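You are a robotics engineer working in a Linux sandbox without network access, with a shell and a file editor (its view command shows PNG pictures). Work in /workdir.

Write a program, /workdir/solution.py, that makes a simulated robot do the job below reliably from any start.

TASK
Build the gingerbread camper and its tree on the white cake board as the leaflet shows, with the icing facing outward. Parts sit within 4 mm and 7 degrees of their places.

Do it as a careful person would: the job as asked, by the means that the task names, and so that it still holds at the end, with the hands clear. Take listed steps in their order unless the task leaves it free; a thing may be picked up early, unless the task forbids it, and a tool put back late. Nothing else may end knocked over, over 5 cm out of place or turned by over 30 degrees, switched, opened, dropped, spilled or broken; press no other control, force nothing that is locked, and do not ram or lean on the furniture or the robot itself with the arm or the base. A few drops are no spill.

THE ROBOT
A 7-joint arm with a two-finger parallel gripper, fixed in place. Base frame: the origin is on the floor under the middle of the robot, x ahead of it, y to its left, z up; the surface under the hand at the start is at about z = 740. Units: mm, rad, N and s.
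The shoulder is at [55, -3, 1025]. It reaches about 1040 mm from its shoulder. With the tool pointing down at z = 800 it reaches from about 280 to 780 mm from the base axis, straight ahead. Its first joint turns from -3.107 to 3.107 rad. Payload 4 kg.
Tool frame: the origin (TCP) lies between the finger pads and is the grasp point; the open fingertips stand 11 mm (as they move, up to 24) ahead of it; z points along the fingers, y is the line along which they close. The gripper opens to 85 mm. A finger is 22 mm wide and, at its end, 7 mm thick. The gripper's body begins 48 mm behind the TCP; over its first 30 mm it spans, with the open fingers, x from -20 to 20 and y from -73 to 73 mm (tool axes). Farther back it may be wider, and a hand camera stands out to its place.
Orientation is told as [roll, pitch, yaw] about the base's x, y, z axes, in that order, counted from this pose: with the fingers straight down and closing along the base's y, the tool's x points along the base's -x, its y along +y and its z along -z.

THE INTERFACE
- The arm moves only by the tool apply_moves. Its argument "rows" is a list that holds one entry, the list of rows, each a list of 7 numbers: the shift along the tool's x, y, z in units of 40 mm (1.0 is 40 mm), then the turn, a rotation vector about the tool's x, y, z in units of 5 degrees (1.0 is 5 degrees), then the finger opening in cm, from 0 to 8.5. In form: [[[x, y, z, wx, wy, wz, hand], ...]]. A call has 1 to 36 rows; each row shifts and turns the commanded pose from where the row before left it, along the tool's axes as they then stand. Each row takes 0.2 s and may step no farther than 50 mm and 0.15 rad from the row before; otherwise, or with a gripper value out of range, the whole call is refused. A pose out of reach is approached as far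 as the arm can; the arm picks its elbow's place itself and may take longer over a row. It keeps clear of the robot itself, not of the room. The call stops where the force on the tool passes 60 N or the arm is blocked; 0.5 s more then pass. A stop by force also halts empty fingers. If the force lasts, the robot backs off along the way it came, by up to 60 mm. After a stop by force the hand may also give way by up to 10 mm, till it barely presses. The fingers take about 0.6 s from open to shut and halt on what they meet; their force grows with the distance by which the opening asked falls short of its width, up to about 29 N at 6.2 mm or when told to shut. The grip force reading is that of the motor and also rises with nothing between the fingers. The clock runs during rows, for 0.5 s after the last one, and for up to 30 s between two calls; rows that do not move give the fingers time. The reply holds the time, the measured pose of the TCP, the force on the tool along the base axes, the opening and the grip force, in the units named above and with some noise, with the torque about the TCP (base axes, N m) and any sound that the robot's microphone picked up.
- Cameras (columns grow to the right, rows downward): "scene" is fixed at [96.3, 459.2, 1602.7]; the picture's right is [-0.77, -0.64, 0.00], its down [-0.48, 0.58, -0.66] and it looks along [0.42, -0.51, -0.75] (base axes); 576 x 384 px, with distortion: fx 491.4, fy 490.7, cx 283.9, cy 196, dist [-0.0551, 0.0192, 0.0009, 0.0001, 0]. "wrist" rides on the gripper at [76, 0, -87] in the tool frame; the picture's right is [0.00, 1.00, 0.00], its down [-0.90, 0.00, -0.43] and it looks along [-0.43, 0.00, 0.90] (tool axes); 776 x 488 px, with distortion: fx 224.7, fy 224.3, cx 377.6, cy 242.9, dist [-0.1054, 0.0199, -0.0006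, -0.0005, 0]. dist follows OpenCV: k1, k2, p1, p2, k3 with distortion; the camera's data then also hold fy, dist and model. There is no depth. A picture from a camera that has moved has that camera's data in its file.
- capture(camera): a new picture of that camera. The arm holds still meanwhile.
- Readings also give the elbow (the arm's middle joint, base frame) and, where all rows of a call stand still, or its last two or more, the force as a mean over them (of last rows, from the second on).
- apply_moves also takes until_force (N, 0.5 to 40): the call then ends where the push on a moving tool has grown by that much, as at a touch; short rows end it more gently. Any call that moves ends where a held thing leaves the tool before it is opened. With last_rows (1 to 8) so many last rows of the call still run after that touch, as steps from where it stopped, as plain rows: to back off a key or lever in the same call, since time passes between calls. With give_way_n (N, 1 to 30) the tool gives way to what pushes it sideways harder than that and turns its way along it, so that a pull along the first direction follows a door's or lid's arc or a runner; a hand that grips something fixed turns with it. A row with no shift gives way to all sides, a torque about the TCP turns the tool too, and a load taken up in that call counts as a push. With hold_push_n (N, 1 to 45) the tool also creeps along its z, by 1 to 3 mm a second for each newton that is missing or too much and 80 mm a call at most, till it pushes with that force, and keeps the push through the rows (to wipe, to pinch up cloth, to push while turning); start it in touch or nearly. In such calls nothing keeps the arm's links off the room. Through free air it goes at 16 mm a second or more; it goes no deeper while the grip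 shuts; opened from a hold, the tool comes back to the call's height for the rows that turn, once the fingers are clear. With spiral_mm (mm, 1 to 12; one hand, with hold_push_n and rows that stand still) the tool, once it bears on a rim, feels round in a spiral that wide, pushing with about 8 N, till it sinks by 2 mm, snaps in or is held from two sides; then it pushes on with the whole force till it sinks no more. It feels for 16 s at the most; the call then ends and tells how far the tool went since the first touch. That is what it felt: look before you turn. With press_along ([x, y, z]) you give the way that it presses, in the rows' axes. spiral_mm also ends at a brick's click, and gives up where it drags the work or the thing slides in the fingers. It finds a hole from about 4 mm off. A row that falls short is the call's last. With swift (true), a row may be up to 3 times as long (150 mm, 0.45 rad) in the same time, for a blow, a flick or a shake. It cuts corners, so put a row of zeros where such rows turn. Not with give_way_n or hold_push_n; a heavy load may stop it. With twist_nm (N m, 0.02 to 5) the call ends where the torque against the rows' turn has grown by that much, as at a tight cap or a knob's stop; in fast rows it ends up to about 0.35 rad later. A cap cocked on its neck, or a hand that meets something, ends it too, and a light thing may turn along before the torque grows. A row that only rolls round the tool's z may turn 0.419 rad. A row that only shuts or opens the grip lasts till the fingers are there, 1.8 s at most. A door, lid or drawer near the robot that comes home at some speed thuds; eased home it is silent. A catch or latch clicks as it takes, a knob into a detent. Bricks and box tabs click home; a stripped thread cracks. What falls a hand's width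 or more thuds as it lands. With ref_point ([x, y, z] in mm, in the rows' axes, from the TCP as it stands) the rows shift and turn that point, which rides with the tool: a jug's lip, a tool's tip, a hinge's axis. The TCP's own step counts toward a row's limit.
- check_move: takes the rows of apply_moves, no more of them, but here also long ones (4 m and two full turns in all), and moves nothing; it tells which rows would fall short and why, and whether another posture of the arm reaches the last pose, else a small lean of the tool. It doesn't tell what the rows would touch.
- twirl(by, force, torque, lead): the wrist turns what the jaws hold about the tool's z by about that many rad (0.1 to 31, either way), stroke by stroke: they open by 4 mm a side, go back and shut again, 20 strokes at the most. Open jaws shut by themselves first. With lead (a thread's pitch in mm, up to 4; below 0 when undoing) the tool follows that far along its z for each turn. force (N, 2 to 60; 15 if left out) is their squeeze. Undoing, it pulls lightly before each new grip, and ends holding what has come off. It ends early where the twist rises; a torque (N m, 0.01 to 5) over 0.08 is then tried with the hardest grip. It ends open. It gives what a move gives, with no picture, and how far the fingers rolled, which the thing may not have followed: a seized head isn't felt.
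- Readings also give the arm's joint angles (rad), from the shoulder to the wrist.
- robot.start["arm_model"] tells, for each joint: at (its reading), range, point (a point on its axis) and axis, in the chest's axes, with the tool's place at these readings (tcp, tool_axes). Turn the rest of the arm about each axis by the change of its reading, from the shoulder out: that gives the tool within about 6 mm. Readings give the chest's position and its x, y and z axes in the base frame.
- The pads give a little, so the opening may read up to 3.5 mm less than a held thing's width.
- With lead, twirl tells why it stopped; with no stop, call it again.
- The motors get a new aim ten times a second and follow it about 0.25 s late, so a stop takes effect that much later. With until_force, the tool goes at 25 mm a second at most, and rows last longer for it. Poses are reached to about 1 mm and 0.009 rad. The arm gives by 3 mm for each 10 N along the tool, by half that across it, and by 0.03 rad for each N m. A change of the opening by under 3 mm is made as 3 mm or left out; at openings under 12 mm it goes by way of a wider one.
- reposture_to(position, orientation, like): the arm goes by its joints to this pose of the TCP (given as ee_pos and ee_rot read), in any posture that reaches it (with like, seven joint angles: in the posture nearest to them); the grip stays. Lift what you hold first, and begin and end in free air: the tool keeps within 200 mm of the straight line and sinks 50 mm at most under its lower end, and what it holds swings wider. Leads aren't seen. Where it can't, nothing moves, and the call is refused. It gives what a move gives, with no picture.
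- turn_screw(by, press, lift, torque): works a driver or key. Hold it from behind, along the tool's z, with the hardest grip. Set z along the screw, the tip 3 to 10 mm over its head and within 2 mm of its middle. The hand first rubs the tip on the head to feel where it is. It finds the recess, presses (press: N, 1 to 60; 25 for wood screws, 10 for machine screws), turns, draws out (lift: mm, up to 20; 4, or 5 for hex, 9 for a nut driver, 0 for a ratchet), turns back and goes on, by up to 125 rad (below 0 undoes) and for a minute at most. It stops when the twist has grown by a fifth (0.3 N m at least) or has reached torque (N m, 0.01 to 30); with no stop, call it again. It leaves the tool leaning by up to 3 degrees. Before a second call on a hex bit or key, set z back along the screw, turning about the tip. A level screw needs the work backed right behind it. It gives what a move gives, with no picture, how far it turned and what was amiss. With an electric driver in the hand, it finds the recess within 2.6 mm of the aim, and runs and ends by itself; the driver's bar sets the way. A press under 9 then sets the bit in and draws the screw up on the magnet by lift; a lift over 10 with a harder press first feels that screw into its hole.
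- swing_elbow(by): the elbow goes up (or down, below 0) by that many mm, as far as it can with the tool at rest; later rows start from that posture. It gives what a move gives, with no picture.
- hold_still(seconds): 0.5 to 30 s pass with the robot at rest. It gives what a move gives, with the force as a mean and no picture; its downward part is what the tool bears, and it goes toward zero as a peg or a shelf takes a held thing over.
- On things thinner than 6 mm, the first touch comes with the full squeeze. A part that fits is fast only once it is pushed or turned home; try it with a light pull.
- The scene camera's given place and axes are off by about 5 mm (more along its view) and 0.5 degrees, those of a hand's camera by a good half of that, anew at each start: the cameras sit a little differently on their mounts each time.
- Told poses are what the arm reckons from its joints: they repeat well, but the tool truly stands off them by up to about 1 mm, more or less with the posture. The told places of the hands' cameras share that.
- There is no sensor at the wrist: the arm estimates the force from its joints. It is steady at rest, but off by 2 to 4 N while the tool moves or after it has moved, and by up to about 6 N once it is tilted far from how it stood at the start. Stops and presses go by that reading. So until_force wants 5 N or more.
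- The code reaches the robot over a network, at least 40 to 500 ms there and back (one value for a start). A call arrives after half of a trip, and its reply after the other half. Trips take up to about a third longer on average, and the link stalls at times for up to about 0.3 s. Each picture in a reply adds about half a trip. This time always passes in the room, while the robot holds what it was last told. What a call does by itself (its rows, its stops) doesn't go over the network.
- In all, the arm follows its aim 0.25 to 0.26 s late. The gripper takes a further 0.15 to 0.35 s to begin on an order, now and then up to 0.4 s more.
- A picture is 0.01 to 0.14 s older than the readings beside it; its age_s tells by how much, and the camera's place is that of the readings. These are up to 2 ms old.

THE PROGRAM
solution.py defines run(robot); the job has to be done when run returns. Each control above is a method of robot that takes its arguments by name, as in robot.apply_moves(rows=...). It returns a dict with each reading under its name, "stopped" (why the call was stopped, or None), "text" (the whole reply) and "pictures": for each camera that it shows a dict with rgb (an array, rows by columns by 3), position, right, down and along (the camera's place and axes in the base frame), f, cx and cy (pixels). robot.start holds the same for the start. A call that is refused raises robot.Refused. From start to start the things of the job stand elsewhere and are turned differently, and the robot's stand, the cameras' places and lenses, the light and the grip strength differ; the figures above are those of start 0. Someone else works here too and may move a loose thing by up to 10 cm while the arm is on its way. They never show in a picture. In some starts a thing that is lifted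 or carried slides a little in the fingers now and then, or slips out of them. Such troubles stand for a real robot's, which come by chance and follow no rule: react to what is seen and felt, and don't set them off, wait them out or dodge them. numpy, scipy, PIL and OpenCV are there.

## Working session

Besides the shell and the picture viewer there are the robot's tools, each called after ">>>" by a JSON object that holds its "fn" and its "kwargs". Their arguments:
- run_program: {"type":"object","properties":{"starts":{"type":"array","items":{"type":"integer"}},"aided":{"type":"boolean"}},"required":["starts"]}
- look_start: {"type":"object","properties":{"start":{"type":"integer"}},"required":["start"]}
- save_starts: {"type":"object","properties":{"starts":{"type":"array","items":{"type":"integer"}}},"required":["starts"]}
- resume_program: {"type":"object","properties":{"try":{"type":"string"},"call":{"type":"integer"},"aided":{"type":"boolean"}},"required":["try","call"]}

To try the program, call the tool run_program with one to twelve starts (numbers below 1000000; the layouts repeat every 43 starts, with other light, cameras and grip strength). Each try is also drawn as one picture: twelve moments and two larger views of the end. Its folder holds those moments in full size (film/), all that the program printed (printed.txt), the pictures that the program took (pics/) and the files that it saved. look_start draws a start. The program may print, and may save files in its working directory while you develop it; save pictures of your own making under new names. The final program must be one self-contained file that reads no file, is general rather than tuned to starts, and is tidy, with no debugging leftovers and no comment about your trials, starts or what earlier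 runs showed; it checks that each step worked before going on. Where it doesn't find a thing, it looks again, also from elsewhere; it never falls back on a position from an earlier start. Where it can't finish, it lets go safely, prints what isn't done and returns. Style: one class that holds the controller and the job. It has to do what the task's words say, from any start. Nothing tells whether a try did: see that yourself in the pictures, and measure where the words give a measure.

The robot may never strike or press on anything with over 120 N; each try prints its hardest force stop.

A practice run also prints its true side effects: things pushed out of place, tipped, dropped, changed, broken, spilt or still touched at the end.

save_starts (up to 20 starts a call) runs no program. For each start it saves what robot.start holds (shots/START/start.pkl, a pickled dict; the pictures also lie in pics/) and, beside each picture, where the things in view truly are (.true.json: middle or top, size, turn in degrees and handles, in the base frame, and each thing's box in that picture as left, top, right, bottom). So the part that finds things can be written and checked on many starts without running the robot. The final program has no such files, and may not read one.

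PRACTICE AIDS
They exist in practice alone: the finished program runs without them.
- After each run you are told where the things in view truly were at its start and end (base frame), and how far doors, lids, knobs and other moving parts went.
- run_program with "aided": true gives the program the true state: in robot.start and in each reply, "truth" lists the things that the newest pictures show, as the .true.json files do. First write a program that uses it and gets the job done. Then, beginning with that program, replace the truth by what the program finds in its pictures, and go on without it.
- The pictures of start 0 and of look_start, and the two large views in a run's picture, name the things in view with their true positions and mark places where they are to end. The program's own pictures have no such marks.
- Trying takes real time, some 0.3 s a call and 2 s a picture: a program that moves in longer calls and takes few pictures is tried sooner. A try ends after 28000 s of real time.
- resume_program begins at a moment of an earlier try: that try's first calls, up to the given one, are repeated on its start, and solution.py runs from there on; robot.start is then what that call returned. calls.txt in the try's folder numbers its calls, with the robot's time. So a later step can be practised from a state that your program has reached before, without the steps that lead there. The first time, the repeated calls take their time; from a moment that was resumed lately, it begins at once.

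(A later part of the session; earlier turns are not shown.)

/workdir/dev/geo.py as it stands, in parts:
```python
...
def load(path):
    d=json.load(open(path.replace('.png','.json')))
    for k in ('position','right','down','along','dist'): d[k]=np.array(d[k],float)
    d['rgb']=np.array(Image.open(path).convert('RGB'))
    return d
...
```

```bash
cd /workdir && sed -n 420,870p src/c_job.py
```

```text
        if not self.track(view, self.things[name].host):
            return False
        fit = self.refit([view], name, [0, 1, 5], [10, 10, 5], [8, 5, 3, 2])
        # A roof in the hand can hide what lies under it; a look from aside just before then has to do.
        if fit.area < 2000 and self.things[ROOF].host == HAND and self.reply["t"] < self.seen_at.get(name, -99) + 30:
            return True
        if fit.share < 0.5 or fit.least_share < 0.2 or fit.colour < 0.3 or fit.count < 30:
            return False
        if fit.doubt.max() > 0.35:
            if np.abs(fit.values).max() > 3:
                return False
            fit = self.refit([view], name, [0, 1, 5], [0.5, 0.5, 0.2], [3, 2])
        self.things[name].seat, self.seen_at[name] = fit.seat, self.reply["t"]
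        return True

    def recheck(self, name):
        """Confirms where the thing on the table that carries this one stands, or finds it anew."""
        ground = self.ground_of(name)
        if ground is not None:
            spot = self.where(ground)[:2, 3]
            if not self.track(self.look_from(spot, 300, 90), ground):
                self.find(ground, spot)

    def sight(self, view, part):
        """Updates a part and what it stands on from a picture; false if it is not near its known place."""
        if part.sort == "roof":
            return self.track(view, ROOF)
        if not self.track(view, part.host):
            return False
        if part.sort != "gumdrop" or tilt_of(part.seat) > 1:
            return self.refit([view], part.name, [0, 1], [1, 1], [3, 2]).colour > 0.4
        fit = self.refit([view], part.name, [0, 1], [3, 3], [6, 4, 3, 2])
        if fit.colour > 0.6:
            part.seat = fit.seat
        return fit.colour > 0.6

    def spot_gumdrop(self, views, part):
        """Looks among the blobs of its colour for a gumdrop that all views show at one place, unlike a printed one."""
        view, colour = views[0], COLOUR_INDEX[part.kind.split()[0]]
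        mask = (likeness(view).argmax(axis=0) == colour) & (likeness(view)[colour] > 0.55)
        _, _, stats, centres = cv2.connectedComponentsWithStats(mask.astype(np.uint8))
        eye, best = view.camera[:3, 3], (0.55, part.host, part.seat)
        for area, (column, row) in zip(stats[1:, cv2.CC_STAT_AREA], centres[1:].round().astype(int)):
            ray = view.camera[:3, :3] @ pixel_rays(view)[row, column]
            if area < 20 or ray[2] > -0.3:
                continue
            point, host = self.support_under(eye, ray, 10)
            if not 0.3 < area / (17 * view.matrix[0, 0] / ((point - eye) @ view.camera[:3, 2])) ** 2 < 2.5:
                continue
            self.put(part, host, pose(*(point - 10 * UP)))
            fit = self.refit([view], part.name, [0, 1], [4, 4], [4, 3, 2])
            part.seat = fit.seat
            colours = [self.refit([other], part.name, [0, 1], [2, 2], [3, 2]).colour for other in views[1:]]
            merit = min(fit.colour, *colours) * (0.7 + 0.3 * fit.share)
            if merit > best[0]:
                best = merit, host, fit.seat
        merit, part.host, part.seat = best
        return merit > 0.55

    def shows_whole(self, view, part):
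        """Whether neither the hand nor another part stands between the camera and this part."""
        bare = copy(view)
        bare.blinds = []
        others = [thing for thing in self.known() if thing.name not in (part.name, part.host)]
        bodies = [(thing.shape, self.where(thing.name)) for thing in [part] + others]
        return agreement(view, bodies, [0])[1] > 0.93 * agreement(bare, bodies[:1], [0])[1]

    def look_round(self, part, turns):
        """Slanting pictures of a gumdrop from these sides, from as near as the kit allows."""
        centre, views = moved(self.where(part.name), GUMDROP_MIDDLE * UP), []
        for turn in turns:
            for height in range(100, 220, 20):
                tool = self.eased(pose(*centre, self.heading_at(centre, turn)) @ pose(0.9 * height, 0, height)
                                  @ pose(pitch=25, roll=180) @ pose(-76, 0, 87))
                if self.clearance(shifted(tool, -25 * UP), self.opening, []) > 10:
                    break
            self.travel(tool)
            views.append(self.look())
        return views

    def survey(self, part):
        """Tells from views all round how a gumdrop stands, leans or lies; false if they disagree."""
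        views = self.look_round(part, (135, 80, 25, -25, -80, -135))
        fit = self.refit(views, part.name, [0, 1, 2], [3, 3, 3], [6, 4, 3, 2])
        if fit.share > 0.8 and fit.colour > 0.6 and fit.count > 60 and abs(fit.values[2]) < 0.8:
            log("   NOTE upright")  #DBG
            part.seat = part.seat @ pose(*fit.values[:2])
            return True
        centre, floor = moved(self.where(part.name), GUMDROP_MIDDLE * UP), self.level_of(part.host)
        colour = part.kind.split()[0]
        blobs = [(view, silhouette(view, colour, centre)) for view in views if self.shows_whole(view, part)]
        blobs = [(view, blob) for view, blob in blobs if blob is not None]
        if len(blobs) < 3:
            return False
        middle, misfit = fit_silhouettes(blobs, part.shape, centre, floor)
        log("   NOTE survey", middle[:3, 3].round(1), f"tilt {tilt_of(middle):.0f} toward {bearing_of(middle[:, 2]):.0f} misfit {misfit:.2f}")  #DBG
        if misfit > 1.5:
            return False
        if tilt_of(middle) < 7:
            self.put(part, part.host, pose(*middle[:2, 3], floor))
        else:
            self.put(part, part.host, pose(*middle[:3, 3], bearing_of(middle[:, 2]), tilt_of(middle))
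                     @ pose(z=-GUMDROP_MIDDLE))
        return True

    def locate_gumdrop(self, part):
        """Looks for a gumdrop round its last place, then round the holders and the board."""
        self.recheck(part.host)
        for name, turn in product((part.name, SMALL, BOARD, LARGE), (90, -60)):
            views = [self.look_from(self.where(name)[:2, 3], height, turn) for height in (280, 400)]
            if self.spot_gumdrop(views, part) and self.survey(part):
                return
        raise RuntimeError(f"the {part.name} was not found")

    def locate(self, part):
        """Looks for a part that is not where it was, from several places."""
        if part.sort == "gumdrop":
            return self.locate_gumdrop(part)
        self.recheck(part.name)
        last = self.where(part.name)[:2, 3]
        for height, turn in ((280, 90), (280, -60), (400, 0)):
            if self.sight(self.look_from(last, height, turn), part):
                return
        if part.sort != "roof":
            raise RuntimeError(f"the {part.name} was not found")
        self.find(ROOF, last)

    def calibrate(self):
        """Finds the wrist camera's true place on its mount from views of the board at several turns."""
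        board = self.things[BOARD]

        def arrange(values, view):
            return view.told @ nudge(values[:6]), [(board.shape, board.seat @ pose(*values[6:8], 0, values[8]))]

        for _ in range(3):
            views = [self.look_from(moved(board.seat, [along, 0, 0]), height, turn) for along, height, turn in
                     ((0, 270, 135), (-50, 240, 60), (40, 240, -10), (-40, 240, -75), (20, 260, -140))]
            fit = fit_edges(views, arrange, [0], [4, 4, 5, 0.5, 0.5, 0.5, 15, 15, 5], [16, 12, 8, 5, 3, 2, 2])
            log("calibration", fit.values.round(2), fit.doubt.round(2), fit.share)  #DBG
            if fit.share > 0.9:
                self.correction, board.seat = nudge(fit.values[:6]), arrange(fit.values, views[0])[1][0][1]
                return
            self.find(BOARD, board.seat[:2, 3])
        raise RuntimeError("the wrist camera could not be calibrated on the board")

    # ---- planning

    def awkwardness(self, part, tool, rise):
        """A cost for working on the part with the tool at this pose and up to rise above it."""
        stretch = max(self.stretch(tool), self.stretch(shifted(tool, rise * UP)))
        cramp = max(0, -400 - self.stretch(tool))
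        gap = self.clearance(tool, part.width + 14, [part.name])
        turn = abs(self.polar(tool)[3])
        return (0.3 * cramp + 5 * max(0, cramp - 50) + 0.5 * max(0, stretch + 16) + 20 * max(0, stretch + 5)
                + 3 * max(0, 6 - gap) + 30 * (gap < 1) + 0.2 * turn + 40 * max(0, turn - 2.5))

    def plan(self, part, host, goals):
        """The cheapest way to take an upright part to one of these goals on the host."""
        roof = part.sort == "roof"
        headings, pitches = APPROACHES.get(part.sort, APPROACHES["plate"])
        start, foot, ways = self.where(part.name), part.shape.corners[:, 2].min() + 5, []
        for heading, pitch in product(headings, pitches):
            dip, lengthwise = 11 * np.sin(np.radians(pitch)), roof and heading % 180 != 0
            hold = (pose(dip * roof, 0, part.grip_level + dip - foot)
                    @ pose(pitch=-pitch, roll=180) @ pose(z=-fingertip(part.width)))
            # To reach farther the hand leans about the part's foot: a plate can tilt in its groove, but not shift.
            leaned = {lean: pose(z=foot, yaw=heading, roll=lean) @ hold for lean in (0, -1.5, 1.5, -3, 3)}
            taking, lean = min((self.awkwardness(part, start @ leaned[lean], 18) + lean ** 2, lean) for lean in leaned)
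            grasp = leaned[0]
            putting, choice = min((self.awkwardness(part, self.where(host) @ goal @ grasp, max(25, part.entry)), choice)
                                  for choice, goal in enumerate(goals))
            ways.append(SimpleNamespace(cost=taking + putting + pitch / 8 + lengthwise, host=host, goal=goals[choice],
                                        grasp=grasp, approach=leaned[lean], width=part.width + 8 * lengthwise))
            ways[-1].note = f"heading {heading} pitch {pitch} lean {lean} goal {choice}"  #DBG
        return min(ways, key=lambda way: way.cost)

    def plan_return(self, part):
        """A way to set a stray gumdrop on its waiting place, so near upright that it rights itself there."""
        start = self.where(part.name)
        centre, tilt = moved(start, GUMDROP_MIDDLE * UP), tilt_of(start)
        room = centre[2] - self.level_of(part.host) - (5.5 if part.host == ROOF else 1.5)
        ways = []
        for heading, first in product(range(0, 360, 180 if tilt > 1 else 30), range(-15, 56, 5 if tilt > 1 else 15)):
            # The tool's pitch when it takes and when it puts, and how far a fingertip's corner then dips.
            pitches = np.array([first, np.clip(first + np.cos(np.radians(heading)) * tilt, -15, 55)])
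            sines, cosines = np.sin(np.radians(pitches)), np.cos(np.radians(pitches))
            ahead = 5 * np.sign(pitches.sum())
            dips = 11 * np.abs(sines) - ahead * sines
            cover = min(5.0, (room - dips[0]) / cosines[0])
            tool = (pose(*centre, bearing_of(start[:, 2]) + heading) @ pose(pitch=-first, roll=180)
                    @ pose(ahead, 0, cover - fingertip(part.width)))
            grasp, left = np.linalg.inv(start) @ tool, tilt - np.ptp(pitches)
            height = max(GUMDROP_MIDDLE * np.cos(np.radians(left)) + 9 * np.sin(np.radians(left)),
                         cover * cosines[1] + dips[1]) + 1
            goals = [part.home @ pose(z=height, yaw=turn, pitch=left) @ pose(z=-GUMDROP_MIDDLE)
                     for turn in range(0, 360, 30)]
            putting, choice = min((self.awkwardness(part, self.where(SMALL) @ goal @ grasp, 25), choice)
                                  for choice, goal in enumerate(goals))
            cost = (self.awkwardness(part, tool, 18) + putting + left / 4 + 2 * max(0, left - 30)
                    + 10 * max(0, 3.5 - cover) + np.abs(pitches).sum() / 20)
            ways.append(SimpleNamespace(cost=cost, host=SMALL, goal=goals[choice], grasp=grasp, approach=grasp,
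                                        width=18.4))
            ways[-1].note = f"NOTE return heading {heading} pitches {pitches} cover {cover:.1f} left {left:.0f} height {height:.1f}"  #DBG
        return min(ways, key=lambda way: way.cost)

    def next_way(self, part):
        """Straight to its place, unless a stray gumdrop or a far roof has to be gripped anew on a holder."""
        if part.sort == "gumdrop" and (tilt_of(part.seat) > 1 or part.host == ROOF):
            return self.plan_return(part)
        way = self.plan(part, part.goal_host, part.goals)
        gap = self.clearance(self.where(part.name) @ way.grasp, way.width + 14, [part.name])
        if part.sort == "gumdrop" and gap < 3:
            return self.plan_return(part)
        if part.sort == "roof" and part.host is None and way.cost > 5:
            return self.plan(part, LARGE, [pose(yaw=turn) for turn in range(0, 360, 20)])
        return way

    # ---- the job

    def rise_of(self, part):
        """How far the hand rises from its grasp until the fingertips are well over the part."""
        return part.shape.corners[:, 2].max() - part.grip_level + 22

    def way_down(self, target, rises):
        """The heights over a target at which the hand stops to look, beginning above everything."""
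        clear = self.clear_height() - target[2, 3]
        return [clear, *rises] if clear > rises[0] + 20 else rises

    def reach_for(self, part, way):
        """Brings the open fingers round a part; false if it has moved or something was in the way."""
        self.opening = way.width + 14
        planned = self.where(part.name)
        for rise in self.way_down(planned @ way.approach, [self.rise_of(part)]):
            arrived = self.travel(self.eased(shifted(planned @ way.approach, rise * UP)))
            if not (arrived and self.sight(self.look(), part)
                    and np.abs(difference(planned, self.where(part.name))).max() < 2.5):
                return False
        target = self.where(part.name) @ way.approach
        if self.line(shifted(target, 18 * UP), 6.0, until_force=10) or self.line(target, 4.0, until_force=10):
            return False
        self.settle(target)
        fit = self.refit([self.look()], part.name, [0, 1], [2, 2], [5, 3, 2])
        if fit.area > 150:
            aside = fit.values @ way.grasp[:2, 1]
            if fit.colour < 0.3 or abs(aside) > 2.5:
                return False
            target = target @ pose(y=aside)
        if abs(difference(self.tool(), target)[1]) > 0.6:
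            self.settle(target)
        log("   aside", difference(self.tool(), target).round(2))  #DBG
        return True

    def pick(self, part, way):
        """Takes a part and lifts it a little; false if it was not there or did not come along."""
        if self.reach_for(part, way) and self.grip(part, way.width):
            miss = difference(self.tool(), self.where(part.name) @ way.approach)
            log("   closed", self.reply["grip_width"], self.reply["finger_force"], self.reply["wrist_force"], miss.round(2))  #DBG
            part.source = part.host, part.seat
            part.host, part.seat = HAND, nudge(miss * (1, 0, 1, 0, 0, 0)) @ np.linalg.inv(way.grasp)
            self.line(shifted(self.aim, 18 * UP), 3.0)
            log("   lifted", self.reply["grip_width"], self.reply["finger_force"], self.reply["wrist_force"])  #DBG
            if self.still_held(part):
                # A roof that has slid hangs by the very top of its chimney, so it is set back and taken anew.
                if part.sort == "roof" and self.measure_held(self.look(), part) > 4:
                    self.set_down(part, *part.source)
                return part.host == HAND
        self.line(self.eased(shifted(self.aim, self.rise_of(part) * UP)), 8.0)
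        return False

    def still_held(self, part):
        """Whether the part is still between the fingers; if not, it will be looked for where it was taken."""
        if not self.holding():
            log("   LOST")  #DBG
            part.host, part.seat = part.source
            self.set_fingers(self.opening + 14)
        return part.host == HAND

    def measure_held(self, view, part):
        """Updates how the roof or an upright gumdrop hangs in the fingers, and tells how far it has slid."""
        if part.sort == "roof":
            fit = self.refit([view], ROOF, [0, 1, 2, 4, 5], [3, 0.5, 3, 4, 0.5], [8, 5, 3, 2], pivot=pose(z=15))
        else:
            fit = self.refit([view], part.name, [0, 1], [1, 1], [4, 3, 2])
        if fit.share < 0.6:
            return 0.0
        slide = np.linalg.norm(difference(part.seat, fit.seat)[:3])
        part.seat = fit.seat
        return slide

    def carry(self, part, host, goal):
        """Brings the held part just over its goal; false if it slipped out or the goal has moved."""
        # A side wall comes down a little outside, so that it does not brush the end walls.
        side = part.sort == "side"
        goal = goal @ pose(y=-2.5 * side)
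        for rise in self.way_down(self.where(host) @ goal @ np.linalg.inv(part.seat),
                                  [90 if side else part.entry + 25, part.entry + 4]):
            planned = self.where(host) @ goal
            arrived = self.travel(shifted(planned @ np.linalg.inv(part.seat), rise * UP))
            view = self.look()
            if not self.still_held(part):
                return False
            if ROOF in (part.name, host):
                self.measure_held(view, part)
            if not (self.track(view, host) and arrived
                    and np.abs(difference(planned, self.where(host) @ goal)).max() < 2.5):
                self.recheck(host)
                return False
        return True

    def set_down(self, part, host, goal):
        """Lowers the held part from just over its goal and lets go of it; false if it stuck on the way."""
        # At the limit of its reach the hand leans about the mouth of the slot, so that the part still finds it.
        frame = self.where(host) @ goal
        mouth = moved(frame, (part.shape.corners[:, 2].min() + part.entry) * UP)
        above, halfway, target = (self.eased(shifted(frame @ np.linalg.inv(part.seat), rise * UP), mouth, 3.0)
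                                  for rise in np.linspace(part.entry + 3, 0, 3))
        self.line(above, 2.0)
        self.settle(above)
        log("   above", difference(above, self.tool()).round(2), round(self.stretch(above)))  #DBG
        if not self.follow(self.straight(self.aim, halfway, 1.5) + self.straight(halfway, target, 1.5), until_force=12):
            log("   down", difference(target, self.tool()).round(2), self.reply["wrist_force"])  #DBG
            self.settle(target)
        elif self.tool()[2, 3] > target[2, 3] + part.entry / 2:
            self.line(above, 3.0)
            return False
        log("   seated", (self.tool()[:3, 3] - target[:3, 3]).round(2), self.reply["wrist_force"], self.reply["grip_width"], self.reply["finger_force"])  #DBG
        self.set_fingers(self.reply["grip_width"] + 14)
        part.host, part.seat = host, goal
        self.line(self.eased(shifted(target, self.rise_of(part) * UP)), 8.0)
        return True

    def place(self, part, host, goal):
        """Takes the held part to a goal and leaves it there; false if that has to be tried again."""
        return self.carry(part, host, goal) and self.set_down(part, host, goal)

    def at_goal(self, part):
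        if part.host != part.goal_host:
            return False
        if part.sort == "gumdrop":
            return tilt_of(part.seat) < 1 and np.linalg.norm(part.seat[:3, 3] - part.goals[0][:3, 3]) < 3
        errors = np.array([difference(goal, part.seat) for goal in part.goals]).reshape(-1, 2, 3)
        return (np.linalg.norm(errors, axis=2) < (4, 6)).all(axis=1).any()

    def sits_in_ring(self, part):
        """Whether a gumdrop stands on the floor of its ring; one that is caught on the rim stands higher."""
        if self.at_goal(part):
            views = self.look_round(part, (120, 45, -45, -120))
            fit = self.refit(views, ROOF, [0, 1, 5], [2, 2, 2], [4, 3, 2])
            if fit.share > 0.5:
                self.things[ROOF].seat = fit.seat
                level = self.refit(views, ROOF, [2], [2], [3, 2]).values[0]
                fit = self.refit(views, part.name, [0, 1, 2], [3, 3, 3], [6, 4, 3, 2])
                log(f"   ring height {fit.values[2] - level:.2f} share {fit.share:.2f}", "NOTE" if fit.values[2] - level > 0.4 else "")  #DBG
                if fit.colour > 0.6 and fit.share > 0.5 and np.linalg.norm(fit.values[:2]) < 2.5:
                    return fit.values[2] - level < 0.8
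        self.locate(part)
        return False

    def inspect(self, part):
        """Whether a part that was let go sits in its place; if not, where it is instead is noted."""
        if part.sort == "gumdrop":
            return self.sits_in_ring(part) or (self.at_goal(part) and self.sits_in_ring(part))
        fit = self.refit([self.look()], part.name, range(6), [3] * 6, [6, 4, 3, 2])
        if fit.colour < 0.45 or fit.share < 0.6 or np.abs(fit.values).max() > 3:
            log("   NOTE second look")  #DBG
            self.recheck(part.host)
            views = [self.look_from(self.where(part.name)[:2, 3], 300, turn) for turn in (90, 0, -90)]
            fit = self.refit(views, part.name, range(6), [5] * 6, [10, 6, 4, 3, 2])
            if fit.colour < 0.4 or fit.share < 0.45:
                raise RuntimeError(f"the {part.name} does not stand where it was put")
            seat, part.seat = part.seat, fit.seat
            if self.at_goal(part):
                part.seat = seat
        return self.at_goal(part)

    def install(self, part):
        """Takes one step of the leaflet, and tries again until the part is seen in its place."""
        for _ in range(10):
            if part.host != HAND:
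                way = self.next_way(part)
                log(f"   plan {part.name}: cost {way.cost:.1f} {way.host} {way.note}")  #DBG
                if not self.pick(part, way):
                    log("   PICK FAILED")  #DBG
                    self.locate(part)
                    continue
            if self.place(part, way.host, way.goal):
                if self.inspect(part):
                    part.done = True
                    return
            elif part.host != HAND:
                self.locate(part)
        raise RuntimeError(f"the {part.name} could not be seated")

    def review(self):
        """Looks the work over from three sides; a part that shows out of its place is no longer done."""
        for _ in range(3):
            views = [self.look_from(self.where(BOARD)[:2, 3], 330, turn) for turn in (120, 0, -120)]
            if all(self.track(view, BOARD) for view in views):
                break
            self.recheck(BOARD)
        for part in self.parts:
            fit = self.refit(views, part.name, [0, 1, 2], [2, 2, 2], [4, 3, 2])
            if fit.area > 500 and min(fit.colour, fit.share) < 0.4:
                log("   NOTE review doubts", part.name)  #DBG
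                part.done = False
                if part.sort != "gumdrop":
                    raise RuntimeError(f"the {part.name} no longer shows in its place")
                part.done = self.inspect(part)

    def let_go(self):
        """Puts a held part back, or else sets it down gently, and takes the hand out of the way."""
        for part in self.riders(HAND):
            with suppress(RuntimeError):
                self.place(part, *part.source)
            if part.host == HAND:
                hang = self.clear_height() - CLEAR_LEVEL - self.headroom
                self.line(shifted(self.aim, (TABLE + hang - self.aim[2, 3]) * UP), 2.0, until_force=6)
                self.set_fingers(self.opening + 14)
                part.host, part.seat = None, None
        self.rise()

    def find_kit(self):
        scene = make_view(self.robot.start["pictures"]["scene"])
        for name in (BOARD, LARGE, SMALL, ROOF):
            guess, merit = self.search(scene, name, WORK_AREA, 260)
            self.find(name, guess[:2, 3] if merit > 0.2 else None)
            if name == BOARD:
                self.calibrate()

    def build(self):
        try:
            self.find_kit()
            for _ in range(3):
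                waiting = [part for part in self.parts if not part.done]
                for part in waiting:
                    log("STEP", part.name, self.reply["t"])  #DBG
                    self.install(part)
                if waiting:
                    log("STEP review 0")  #DBG
                    self.review()
        except (RuntimeError, self.robot.Refused) as trouble:
            log("GAVE UP", trouble)  #DBG
            print(f"Stopped: {trouble}.")
            with suppress(RuntimeError, self.robot.Refused):
                self.let_go()
        missing = [part.name for part in self.parts if not part.done]
        print(f"Not done: {', '.join(missing)}." if missing else "The camper and its tree are built.")


def run(robot):
    CamperBuilder(robot).build()
```

```bash
cd /workdir && ls; ls runs 2>/dev/null | tail -20; ls -d */059* 059* 2>/dev/null; cat dev/mock.py; cat dev/mock3.py
```

```text
__pycache__
dev
pics
runs
shots
solution.py
src
start0
tmp
055_start108
055_start109
055_start113
055_start20
055_start64
055_start67
055_start68
055_start71
055_start72
055_start73
055_start74
056_start113
057_start113
058_start113
059_start112
059_start156
059_start176
059_start188
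059_start189
059_start191
runs/059_start112
runs/059_start156
runs/059_start176
runs/059_start188
runs/059_start189
runs/059_start191
"""Runs the job's motions without physics or vision and measures how near they come to the leaflet."""
import sys, glob, pickle, inspect as ins, numpy as np
sys.path.insert(0,'/workdir')
src=''.join(l for f in ('a_models','b_vision','c_job') for l in open(f'/workdir/src/{f}.py') if '#DBG' not in l)
G={}; exec(compile(src,'sol','exec'),G); globals().update({k:v for k,v in G.items() if not k.startswith('__')})
NAMES={'slotted cake board':BOARD,'large cookie holder':LARGE,'small cookie holder':SMALL,'roof cookie':ROOF}
def layout(run):
    out={}; first=None
    for f in sorted(glob.glob(run+'/v*.pkl'))[:16]:
        d=pickle.load(open(f,'rb')); first=first or d
        for t in d['truth'] or []:
            if t['name']=='leaflet': out.setdefault('leaflet',pose(*t['centre'][:2],TABLE,t['yaw']))
        for k in NAMES.values():
            if d['state'][k][1] is not None: out.setdefault(k,d['state'][k][1])
    out['chest']=np.array(first['reply']['chest position'])
    return out
def leaf_gap(L,points):
    p=moved(np.linalg.inv(L),points)   # x along width, y depth (front = -y), z up
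    tri=np.array([(-96,0),(60,265),(96,0)],float)
    q=p[:,1:]; ds=[]; inside=np.ones(len(q),bool)
    for a,b in zip(tri,np.roll(tri,-1,0)):
        t=np.clip((q-a)@(b-a)/((b-a)@(b-a)),0,1); ds.append(np.linalg.norm(q-a-t[:,None]*(b-a),axis=1))
        inside&=(b-a)[0]*(q-a)[:,1]-(b-a)[1]*(q-a)[:,0]<0
    d=np.min(ds,0); dx=np.abs(p[:,0])-210
    return np.where(inside&(dx<0),-np.minimum(d,-dx),np.hypot(np.where(inside,0,d),np.maximum(dx,0))).min()
def hand_points(opening):
    pts=[]
    for lo,hi in hand_boxes(opening):
        for x in np.linspace(lo[0],hi[0],3):
            for y in (lo[1],hi[1],-lo[1],-hi[1]):
                for z in np.linspace(lo[2],hi[2],int((hi[2]-lo[2])/25)+2): pts.append((x,y,z))
    return np.array(pts)
START=pickle.load(open('/workdir/shots/0/start.pkl','rb'))
class Mock(CamperBuilder):
    def __init__(s,lay,start=START):
        s.lay=lay; s.rec=[]; s.step='find'
        robot=SimpleNamespace(start=dict(start),Refused=KeyError)
        super().__init__(robot); s.reply=dict(s.reply); s.reply['joint angles']=list(s.reply['joint angles']); s.reply['joint angles'][2]=0; s.hp={}
    def tool(s): return s.aim.copy() if hasattr(s,'aim') else super().tool()
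    def follow(s,path,**o):
        st=[f.function for f in ins.stack(0)[1:9]]; why='/'.join(n for n in st if n in('calibrate','find','reach_for','carry','look_round','review','recheck','set_down','pick','travel'))
        key=round(s.opening)
        if key not in s.hp: s.hp[key]=hand_points(key)
        pts=np.vstack([s.hp[key]]+[moved(t.seat,t.shape.corners[::2]) for t in s.riders(HAND)])
        for p in path:
            j=s.reply['joint angles']; j[6]+=wrap(s.polar(p)[3]-j[6]); s.aim=p; s.reply['t']+=0.2
            s.rec.append((leaf_gap(s.lay['leaflet'],moved(p,pts)) if 'leaflet' in s.lay else 999,s.step,why,p))
        s.reply['grip_width']=s.opening
    def look(s): return SimpleNamespace(tool=s.aim)
    def grips_with(s,f): return True
    def refit(s,views,name,freedom,*a,**k):
        return SimpleNamespace(values=np.zeros(len(freedom)),doubt=np.zeros(len(freedom)),share=1,least_share=1,colour=1,count=200,area=9000,seat=s.things[name].seat)
    def search(s,view,name,*a): return s.lay[name],1.0
    def install(s,part): s.step=part.name; super().install(part)
G['fit_edges']=lambda views,arr,f,spread,r: SimpleNamespace(values=np.zeros(len(spread)),share=1)
Mock.look=lambda s: SimpleNamespace(tool=s.aim,told=s.aim)
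def report(m,limit=45):
    best={}
    for g,step,why,p in m.rec:
        if g<limit and g<best.get((step,why),(999,))[0]: best[step,why]=(g,p)
    return '; '.join(f"{k[0]} {k[1]} {v[0]:.0f}" for k,v in sorted(best.items(),key=lambda kv:kv[1][0])[:4])
def layouts():
    try: L=pickle.load(open('/workdir/tmp/layouts.pkl','rb'))
    except Exception: L={}
    for run in sorted(glob.glob('/workdir/runs/0[4-9]*')):
        if run not in L and glob.glob(run+'/v016.pkl'):
            try: L[run]=layout(run)
            except Exception as e: L[run]={}
    pickle.dump(L,open('/workdir/tmp/layouts.pkl','wb'))
    seen={}
    for run,l in L.items():
        if len(l)==6: seen[(int(run.split('start')[1])%43,*(l['leaflet'][:2,3]//8).astype(int).tolist())]=l
    return dict(sorted(seen.items()))
if __name__=='__main__':
    import io,contextlib
    for key,l in layouts().items():
        m=Mock(l)
        with contextlib.redirect_stdout(io.StringIO()) as o: m.build()
        print(key[0],l['leaflet'][:2,3],f"min {min(r[0] for r in m.rec):.0f} t {m.reply['t']:.0f}",report(m),'' if 'built' in o.getvalue() else o.getvalue(),flush=True)
from mock import *
import io,contextlib
class M(Mock):
    def set_down(s,part,host,goal):
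        t=s.where(host)@goal@np.linalg.inv(part.seat)
        s.out.append((part.name,s.stretch(t),s.stretch(shifted(t,(part.entry+3)*UP)),s.stretch(shifted(t,36*UP)),np.linalg.norm(difference(t,s.aim)[3:])))
        return super().set_down(part,host,goal)
    def grip(s,part,w):
        s.out.append(('take '+part.name,s.stretch(s.aim),s.stretch(shifted(s.aim,18*UP)),0,0)); return True
for key,l in layouts().items():
    m=M(l); m.out=[]
    with contextlib.redirect_stdout(io.StringIO()) as o: m.build()
    print(key[0],'; '.join(f"{n} {a:.0f} {b:.0f} ({c:.0f}) lean {d:.0f}" for n,a,b,c,d in m.out if b>-14),flush=True)
```

```bash
cd /workdir && cat > tmp/j.py <<'E'
import pickle,glob,sys,numpy as np
np.set_printoptions(suppress=True,precision=2,linewidth=200)
run=sys.argv[1]
for f in sorted(glob.glob(f'runs/{run}/v*.pkl'))[int(sys.argv[2]):int(sys.argv[3])]:
    d=pickle.load(open(f,'rb')); r=d['reply']
    print(f[-8:-4],d['by'],r['t'],np.array(r['ee_pos']),np.array(r['ee_rot']),np.array(r['joint angles']),np.array(r['elbow']))
E
python tmp/j.py 059_start156 44 62; grep -n -A40 'STEP roof' runs/059_start156/log.txt | cut -c1-220; python - <<'E'
import pickle,numpy as np
s=pickle.load(open('/workdir/shots/0/start.pkl','rb'))
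for k,v in s['arm_model'].items(): print(k,v)
E
```

```text
v045 reach_for 308.6 [ 592.3 -186.1  845.3] [0.   0.   0.27] [ 0.02  0.86  0.69  1.36 -0.56  1.12 -2.13] [ 382.1   -0.1 1295.9]
v046 carry 322.4 [ 391.2 -548.1  988.5] [0.   0.   2.47] [-0.95  0.89  0.24  0.67 -0.18  1.6   0.43] [ 244.  -270.1 1290.1]
v047 carry 325.6 [ 391.9 -549.2  934.7] [ 0.   -0.    2.47] [-0.94  0.9   0.24  0.81 -0.18  1.45  0.45] [ 249.9 -271.1 1285. ]
v048 carry 329.5 [ 392.  -549.   861.8] [ 0.   -0.    2.47] [-0.94  0.95  0.23  0.94 -0.19  1.26  0.46] [ 259.2 -280.9 1266.9]
v049 inspect 342.1 [ 392.8 -546.6  899. ] [ 0.   -0.    2.48] [-0.93  0.92  0.25  0.89 -0.2   1.35  0.46] [ 256.  -273.  1278.1]
v050 reach_for 352.9 [ 313.  -827.9  916.1] [-0.    0.94  1.07] [-0.97  1.28  0.28  0.45  0.64  1.01 -1.32] [ 284.2 -336.1 1144.9]
v051 reach_for 358.3 [ 312.7 -828.6  807.9] [-0.    0.94  1.07] [-0.95  1.42  0.34  0.49  0.65  0.9  -1.47] [ 296.  -342.9 1088. ]
v052 reach_for 364.9 [ 314.5 -828.7  771.4] [-0.    0.94  1.07] [-0.95  1.48  0.35  0.45  0.65  0.89 -1.5 ] [ 296.9 -346.  1059. ]
v053 pick 371.0 [ 314.3 -827.6  789.3] [-0.    0.95  1.08] [-0.95  1.44  0.36  0.5   0.65  0.87 -1.5 ] [ 300.  -341.9 1075.9]
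v054 carry 379.2 [ 604.2 -253.3  924.2] [0.01 0.93 2.73] [-0.9   0.62 -0.63  2.13  2.62  0.55 -2.43] [ 206.  -193.1 1368.9]
v055 recheck 383.6 [ 587.1 -312.7  951.9] [ 0.  0. -2.] [-0.32  0.83  0.54  0.95  2.75 -1.44 -1.25] [ 355.8 -104.9 1305. ]
v056 carry 391.3 [ 601.  -251.7  980. ] [0.   0.97 2.73] [-0.57  0.41 -0.16  2.14  3.07  0.37 -3.01] [ 195.9  -93.9 1411.8]
v057 carry 398.5 [ 599.9 -252.3  827. ] [0.   0.98 2.72] [-0.91  0.96 -0.65  2.2   2.87  0.93 -2.5 ] [ 264.1 -275.1 1270. ]
v058 carry 400.4 [ 601.  -252.   806.2] [0.   0.97 2.71] [-0.9   1.02 -0.64  2.19  2.88  0.99 -2.5 ] [ 277.1 -283.  1248. ]
v059 inspect 408.7 [ 601.5 -251.8  829.7] [0.01 0.96 2.73] [-0.91  0.94 -0.65  2.19  2.84  0.91 -2.48] [ 262.9 -270.1 1276. ]
v060 reach_for 414.2 [ 612.6 -256.5  917.5] [ 0.    0.   -1.99] [-0.2   0.85  0.54  1.04  2.73 -1.34 -1.32] [ 370.   -69.9 1300.1]
v061 reach_for 419.6 [ 611.5 -258.   830.6] [ 0.    0.   -1.99] [-0.19  0.94  0.53  1.16  2.68 -1.15 -1.26] [ 394.   -72.1 1270. ]
v062 reach_for 425.6 [ 611.6 -255.8  794.4] [ 0.    0.   -1.98] [-0.2   0.98  0.5   1.2   2.67 -1.08 -1.25] [ 404.1  -75.2 1255.9]
120:STEP roof 342.1
121-   plan roof: cost 6.9 large holder heading 180 pitch 54 lean 0 goal 16
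122-   v50 fit roof: [ 0.02 -0.29  0.18] +-[0.13 0.14 0.18] share 0.85 n 361 colour 0.82 area 9382 least 0.72
123-   v51 fit roof: [ 0.66  0.19 -0.08] +-[0.1  0.11 0.12] share 0.77 n 281 colour 0.82 area 13980 least 0.60
124-   v52 fit roof: [-0.18 -0.24] +-[0.11 0.09] share 0.73 n 296 colour 0.78 area 18999 least 0.63
125-   aside [-0.2   0.2  -0.24  0.13  0.2  -0.18]
126-   grip asked 25.55 gap 26.1 force 0.9 [0.9, 0.2, 0.0]
127-   grip asked 24.20 gap 26.1 force 7.3 [0.9, -0.2, -1.2]
128-   closed 26.1 7.3 [0.9, -0.2, -1.2] [-0.04 -0.08  0.84 -0.1  -0.32 -0.01]
129-   lifted 26.1 6.5 [0.1, 1.1, -1.5]
130-   v53 fit roof: [-1.19  0.38  0.19  0.88  0.06] +-[0.31 0.09 0.29 0.33 0.17] share 0.79 n 291 colour 0.78 area 16528 least 0.51
131-   v54 fit roof: [ 2.46  0.11  0.83 -2.89 -0.04] +-[0.33 0.09 0.3  0.34 0.18] share 0.85 n 312 colour 0.75 area 16432 least 0.66
132-   v54 fit large holder: [ 0.36 -0.    0.01] +-[ 3.71 10.    3.42] share 1.00 n 5 colour 0.94 area 110 least 1.00
133-   v55 fit large holder: [ 0.73 -0.55 -0.06] +-[0.12 0.12 0.09] share 0.90 n 267 colour 0.96 area 25528 least 0.84
134-   v56 fit roof: [ 0.04 -0.02  0.49 -0.02 -0.04] +-[0.34 0.09 0.29 0.32 0.17] share 0.80 n 296 colour 0.76 area 16398 least 0.53
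135-   v56 fit large holder: [0. 0. 0.] +-[10. 10.  5.] share 0.00 n 0 colour 0.00 area 0 least 0.00
136-   v57 fit roof: [-0.49  0.01 -0.65  0.66  0.01] +-[0.3  0.08 0.26 0.29 0.17] share 0.82 n 308 colour 0.75 area 16504 least 0.58
137-   v57 fit large holder: [-0.63 -0.39 -0.01] +-[0.16 0.14 0.09] share 0.98 n 124 colour 0.94 area 8304 least 0.95
138-   v58 fit roof: [-0.34 -0.06  0.27  0.25  0.  ] +-[0.32 0.09 0.28 0.31 0.17] share 0.81 n 303 colour 0.74 area 16473 least 0.48
139-   v58 fit large holder: [0.24 0.06 0.05] +-[0.14 0.12 0.09] share 0.98 n 170 colour 0.94 area 14494 least 0.98
140-   above [ 0.17  0.12  0.03  0.17 -0.07 -0.01] -390
141-   down [ 1.    0.31 -0.18  0.19 -0.12  0.06] [1.1, 0.9, 1.0]
142-   seated [0.06 0.24 0.12] [0.9, 0.2, 1.1] 26.1 7.3
143-   v59 fit roof: [ 1.15 -0.2  -1.55 -0.11  1.34  0.14] +-[0.17 0.12 0.63 0.48 0.55 0.12] share 0.78 n 299 colour 0.84 area 14196 least 0.58
144-   plan roof: cost 1.6 cake board heading 270 pitch 0 lean 0 goal 0
145-   v60 fit large holder: [ 0.41 -0.74  0.09] +-[0.08 0.08 0.08] share 0.90 n 861 colour 0.82 area 28609 least 0.87
146-   v60 fit roof: [ 0.55 -0.    0.01] +-[0.09 0.08 0.1 ] share 0.92 n 621 colour 0.72 area 11591 least 0.89
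147-   v61 fit large holder: [-0.67  0.48 -0.04] +-[0.06 0.06 0.06] share 0.79 n 818 colour 0.83 area 54339 least 0.65
148-   v61 fit roof: [ 0.29 -0.04  0.03] +-[0.08 0.06 0.08] share 0.79 n 584 colour 0.73 area 21143 least 0.72
149-   v62 fit roof: [-0.11  0.08] +-[0.07 0.05] share 0.82 n 574 colour 0.65 area 26942 least 0.77
150-   aside [-0.67  0.29  0.37 -0.   -0.    0.4 ]
151-   grip asked 33.55 gap 33.9 force 1.3 [-0.6, 1.0, 0.3]
152-   grip asked 32.20 gap 33.9 force 7.9 [-0.6, 0.8, 0.0]
153-   closed 33.9 7.9 [-0.6, 0.8, 0.0] [-0.67  0.19  0.57 -0.06  0.    0.4 ]
154-   lifted 33.9 7.2 [0.1, 0.1, -0.7]
155-   v63 fit roof: [ 0.04  0.21  0.13 -0.2   0.18] +-[0.07 0.07 0.11 0.17 0.07] share 0.79 n 570 colour 0.71 area 26531 least 0.76
156-   lag [-78.7  30.9   0.1   0.4   0.2 -42.1] ['out of reach, approached as far as the arm can: row 29 (row 29: joint 6, 7 at its end (1 is at the shoulder); short by 10.0 mm and 0.105 rad)'] [-0.344, 1.393, 2.023, 1.
157-   lag [-78.5  30.9 -14.2   0.4   0.2 -42.1] ['out of reach, approached as far as the arm can: row 1 (row 1: joint 7 at its end (1 is at the shoulder); short by 13.0 mm and 0.105 rad)'] [-0.328, 1.349, 1.943, 1.204, 
158-   v64 fit roof: [-0.05  0.12 -0.08  0.22  0.04] +-[0.07 0.07 0.11 0.18 0.07] share 0.85 n 595 colour 0.80 area 26550 least 0.78
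159-   v64 fit cake board: [-0.36  0.37  0.14] +-[0.1  0.05 0.05] share 0.88 n 688 colour 0.78 area 41202 least 0.81
160-   lag [-78.   31.2  -5.4   0.2   0.5 -41.4] ['out of reach, approached as far as the arm can: row 2 (row 2: joint 6, 7 at its end (1 is at the shoulder); short by 12.0 mm and 0.105 rad)'] [-0.347, 1.382, 2.025, 1.19
at [-1.02224, 0.21188, 0.07453, 1.59017, -0.01588, 1.34006, -2.04238]
range [[-3.05433, 3.05433], [-2.19911, 2.19911], [-3.05433, 3.05433], [0.03491, 2.53073], [-3.05433, 3.05433], [-2.04204, 2.04204], [-3.05433, 3.05433]]
point [[60.0, 0.0, -128.4], [55.4, -2.8, 0.0], [73.1, -43.9, 205.7], [101.8, -78.7, 411.2], [199.7, -256.5, 363.5], [246.8, -348.3, 339.3], [246.9, -348.2, 171.8]]
axis [[0.0, 0.0, 1.0], [0.8532, 0.5215, 0.0], [-0.1097, 0.1795, -0.9776], [0.8888, 0.458, -0.0157], [-0.4427, 0.867, 0.2287], [0.8906, 0.4548, -0.0003], [0.0002, 0.0002, 1.0]]
slides [False, False, False, False, False, False, False]
tcp [246.9, -348.3, 29.8]
tool_axes [[-1.0, -0.0005, 0.0002], [-0.0005, 1.0, -0.0002], [-0.0002, -0.0002, -1.0]]
```

```bash
cd /workdir && grep -h 'plan roof' runs/05[2-9]*/log.txt | sed 's/cost [0-9.]*//' | awk '{$1=$1};1' | sed 's/goal.*//' | sort | uniq -c | sort -rn; grep 'plan roof' runs/0[4-9]*/log.txt | grep 'large' | cut -c1-150
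```

```text
      8 plan roof: cake board heading 0 pitch 0 lean 0 
      6 plan roof: cake board heading 270 pitch 0 lean 0 
      5 plan roof: cake board heading 180 pitch 0 lean 0 
      4 plan roof: cake board heading 180 pitch 38 lean 0 
      3 plan roof: large holder heading 180 pitch 54 lean 0 
      3 plan roof: large holder heading 180 pitch 30 lean 0 
      2 plan roof: large holder heading 270 pitch 30 lean 0 
      2 plan roof: cake board heading 0 pitch 38 lean 0 
      2 plan roof: cake board heading 0 pitch 10 lean 0 
      1 plan roof: large holder heading 180 pitch 46 lean 0 
      1 plan roof: cake board heading 0 pitch 20 lean 0 
runs/041_start56/log.txt:   plan roof: cost 5.9 large holder heading 270 pitch 38 lean 0 goal 11
runs/041_start61/log.txt:   plan roof: cost 4.8 large holder heading 90 pitch 30 lean 0 goal 1
runs/045_start99/log.txt:   plan roof: cost 5.9 large holder heading 270 pitch 38 lean 0 goal 11
runs/045_start99/log.txt:   plan roof: cost 5.9 large holder heading 270 pitch 38 lean 0 goal 11
runs/047_start104/log.txt:   plan roof: cost 4.8 large holder heading 90 pitch 30 lean 0 goal 1
runs/049_start142/log.txt:   plan roof: cost 5.9 large holder heading 270 pitch 38 lean 0 goal 11
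runs/049_start147/log.txt:   plan roof: cost 4.8 large holder heading 90 pitch 30 lean 0 goal 1
runs/049_start147/log.txt:   plan roof: cost 5.8 large holder heading 90 pitch 38 lean 0 goal 1
runs/049_start148/log.txt:   plan roof: cost 7.0 large holder heading 0 pitch 54 lean 0 goal 4
runs/051_start148/log.txt:   plan roof: cost 7.0 large holder heading 0 pitch 54 lean 0 goal 4
runs/054_start63/log.txt:   plan roof: cost 4.8 large holder heading 270 pitch 30 lean 0 goal 9
runs/054_start65/log.txt:   plan roof: cost 3.8 large holder heading 180 pitch 30 lean 0 goal 13
runs/054_start70/log.txt:   plan roof: cost 6.9 large holder heading 180 pitch 54 lean 0 goal 16
runs/055_start108/log.txt:   plan roof: cost 3.8 large holder heading 180 pitch 30 lean 0 goal 13
runs/055_start108/log.txt:   plan roof: cost 5.8 large holder heading 180 pitch 46 lean 0 goal 13
runs/055_start113/log.txt:   plan roof: cost 6.9 large holder heading 180 pitch 54 lean 0 goal 16
runs/055_start20/log.txt:   plan roof: cost 4.8 large holder heading 270 pitch 30 lean 0 goal 9
runs/055_start71/log.txt:   plan roof: cost 3.8 large holder heading 180 pitch 30 lean 0 goal 13
runs/059_start156/log.txt:   plan roof: cost 6.9 large holder heading 180 pitch 54 lean 0 goal 16
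```

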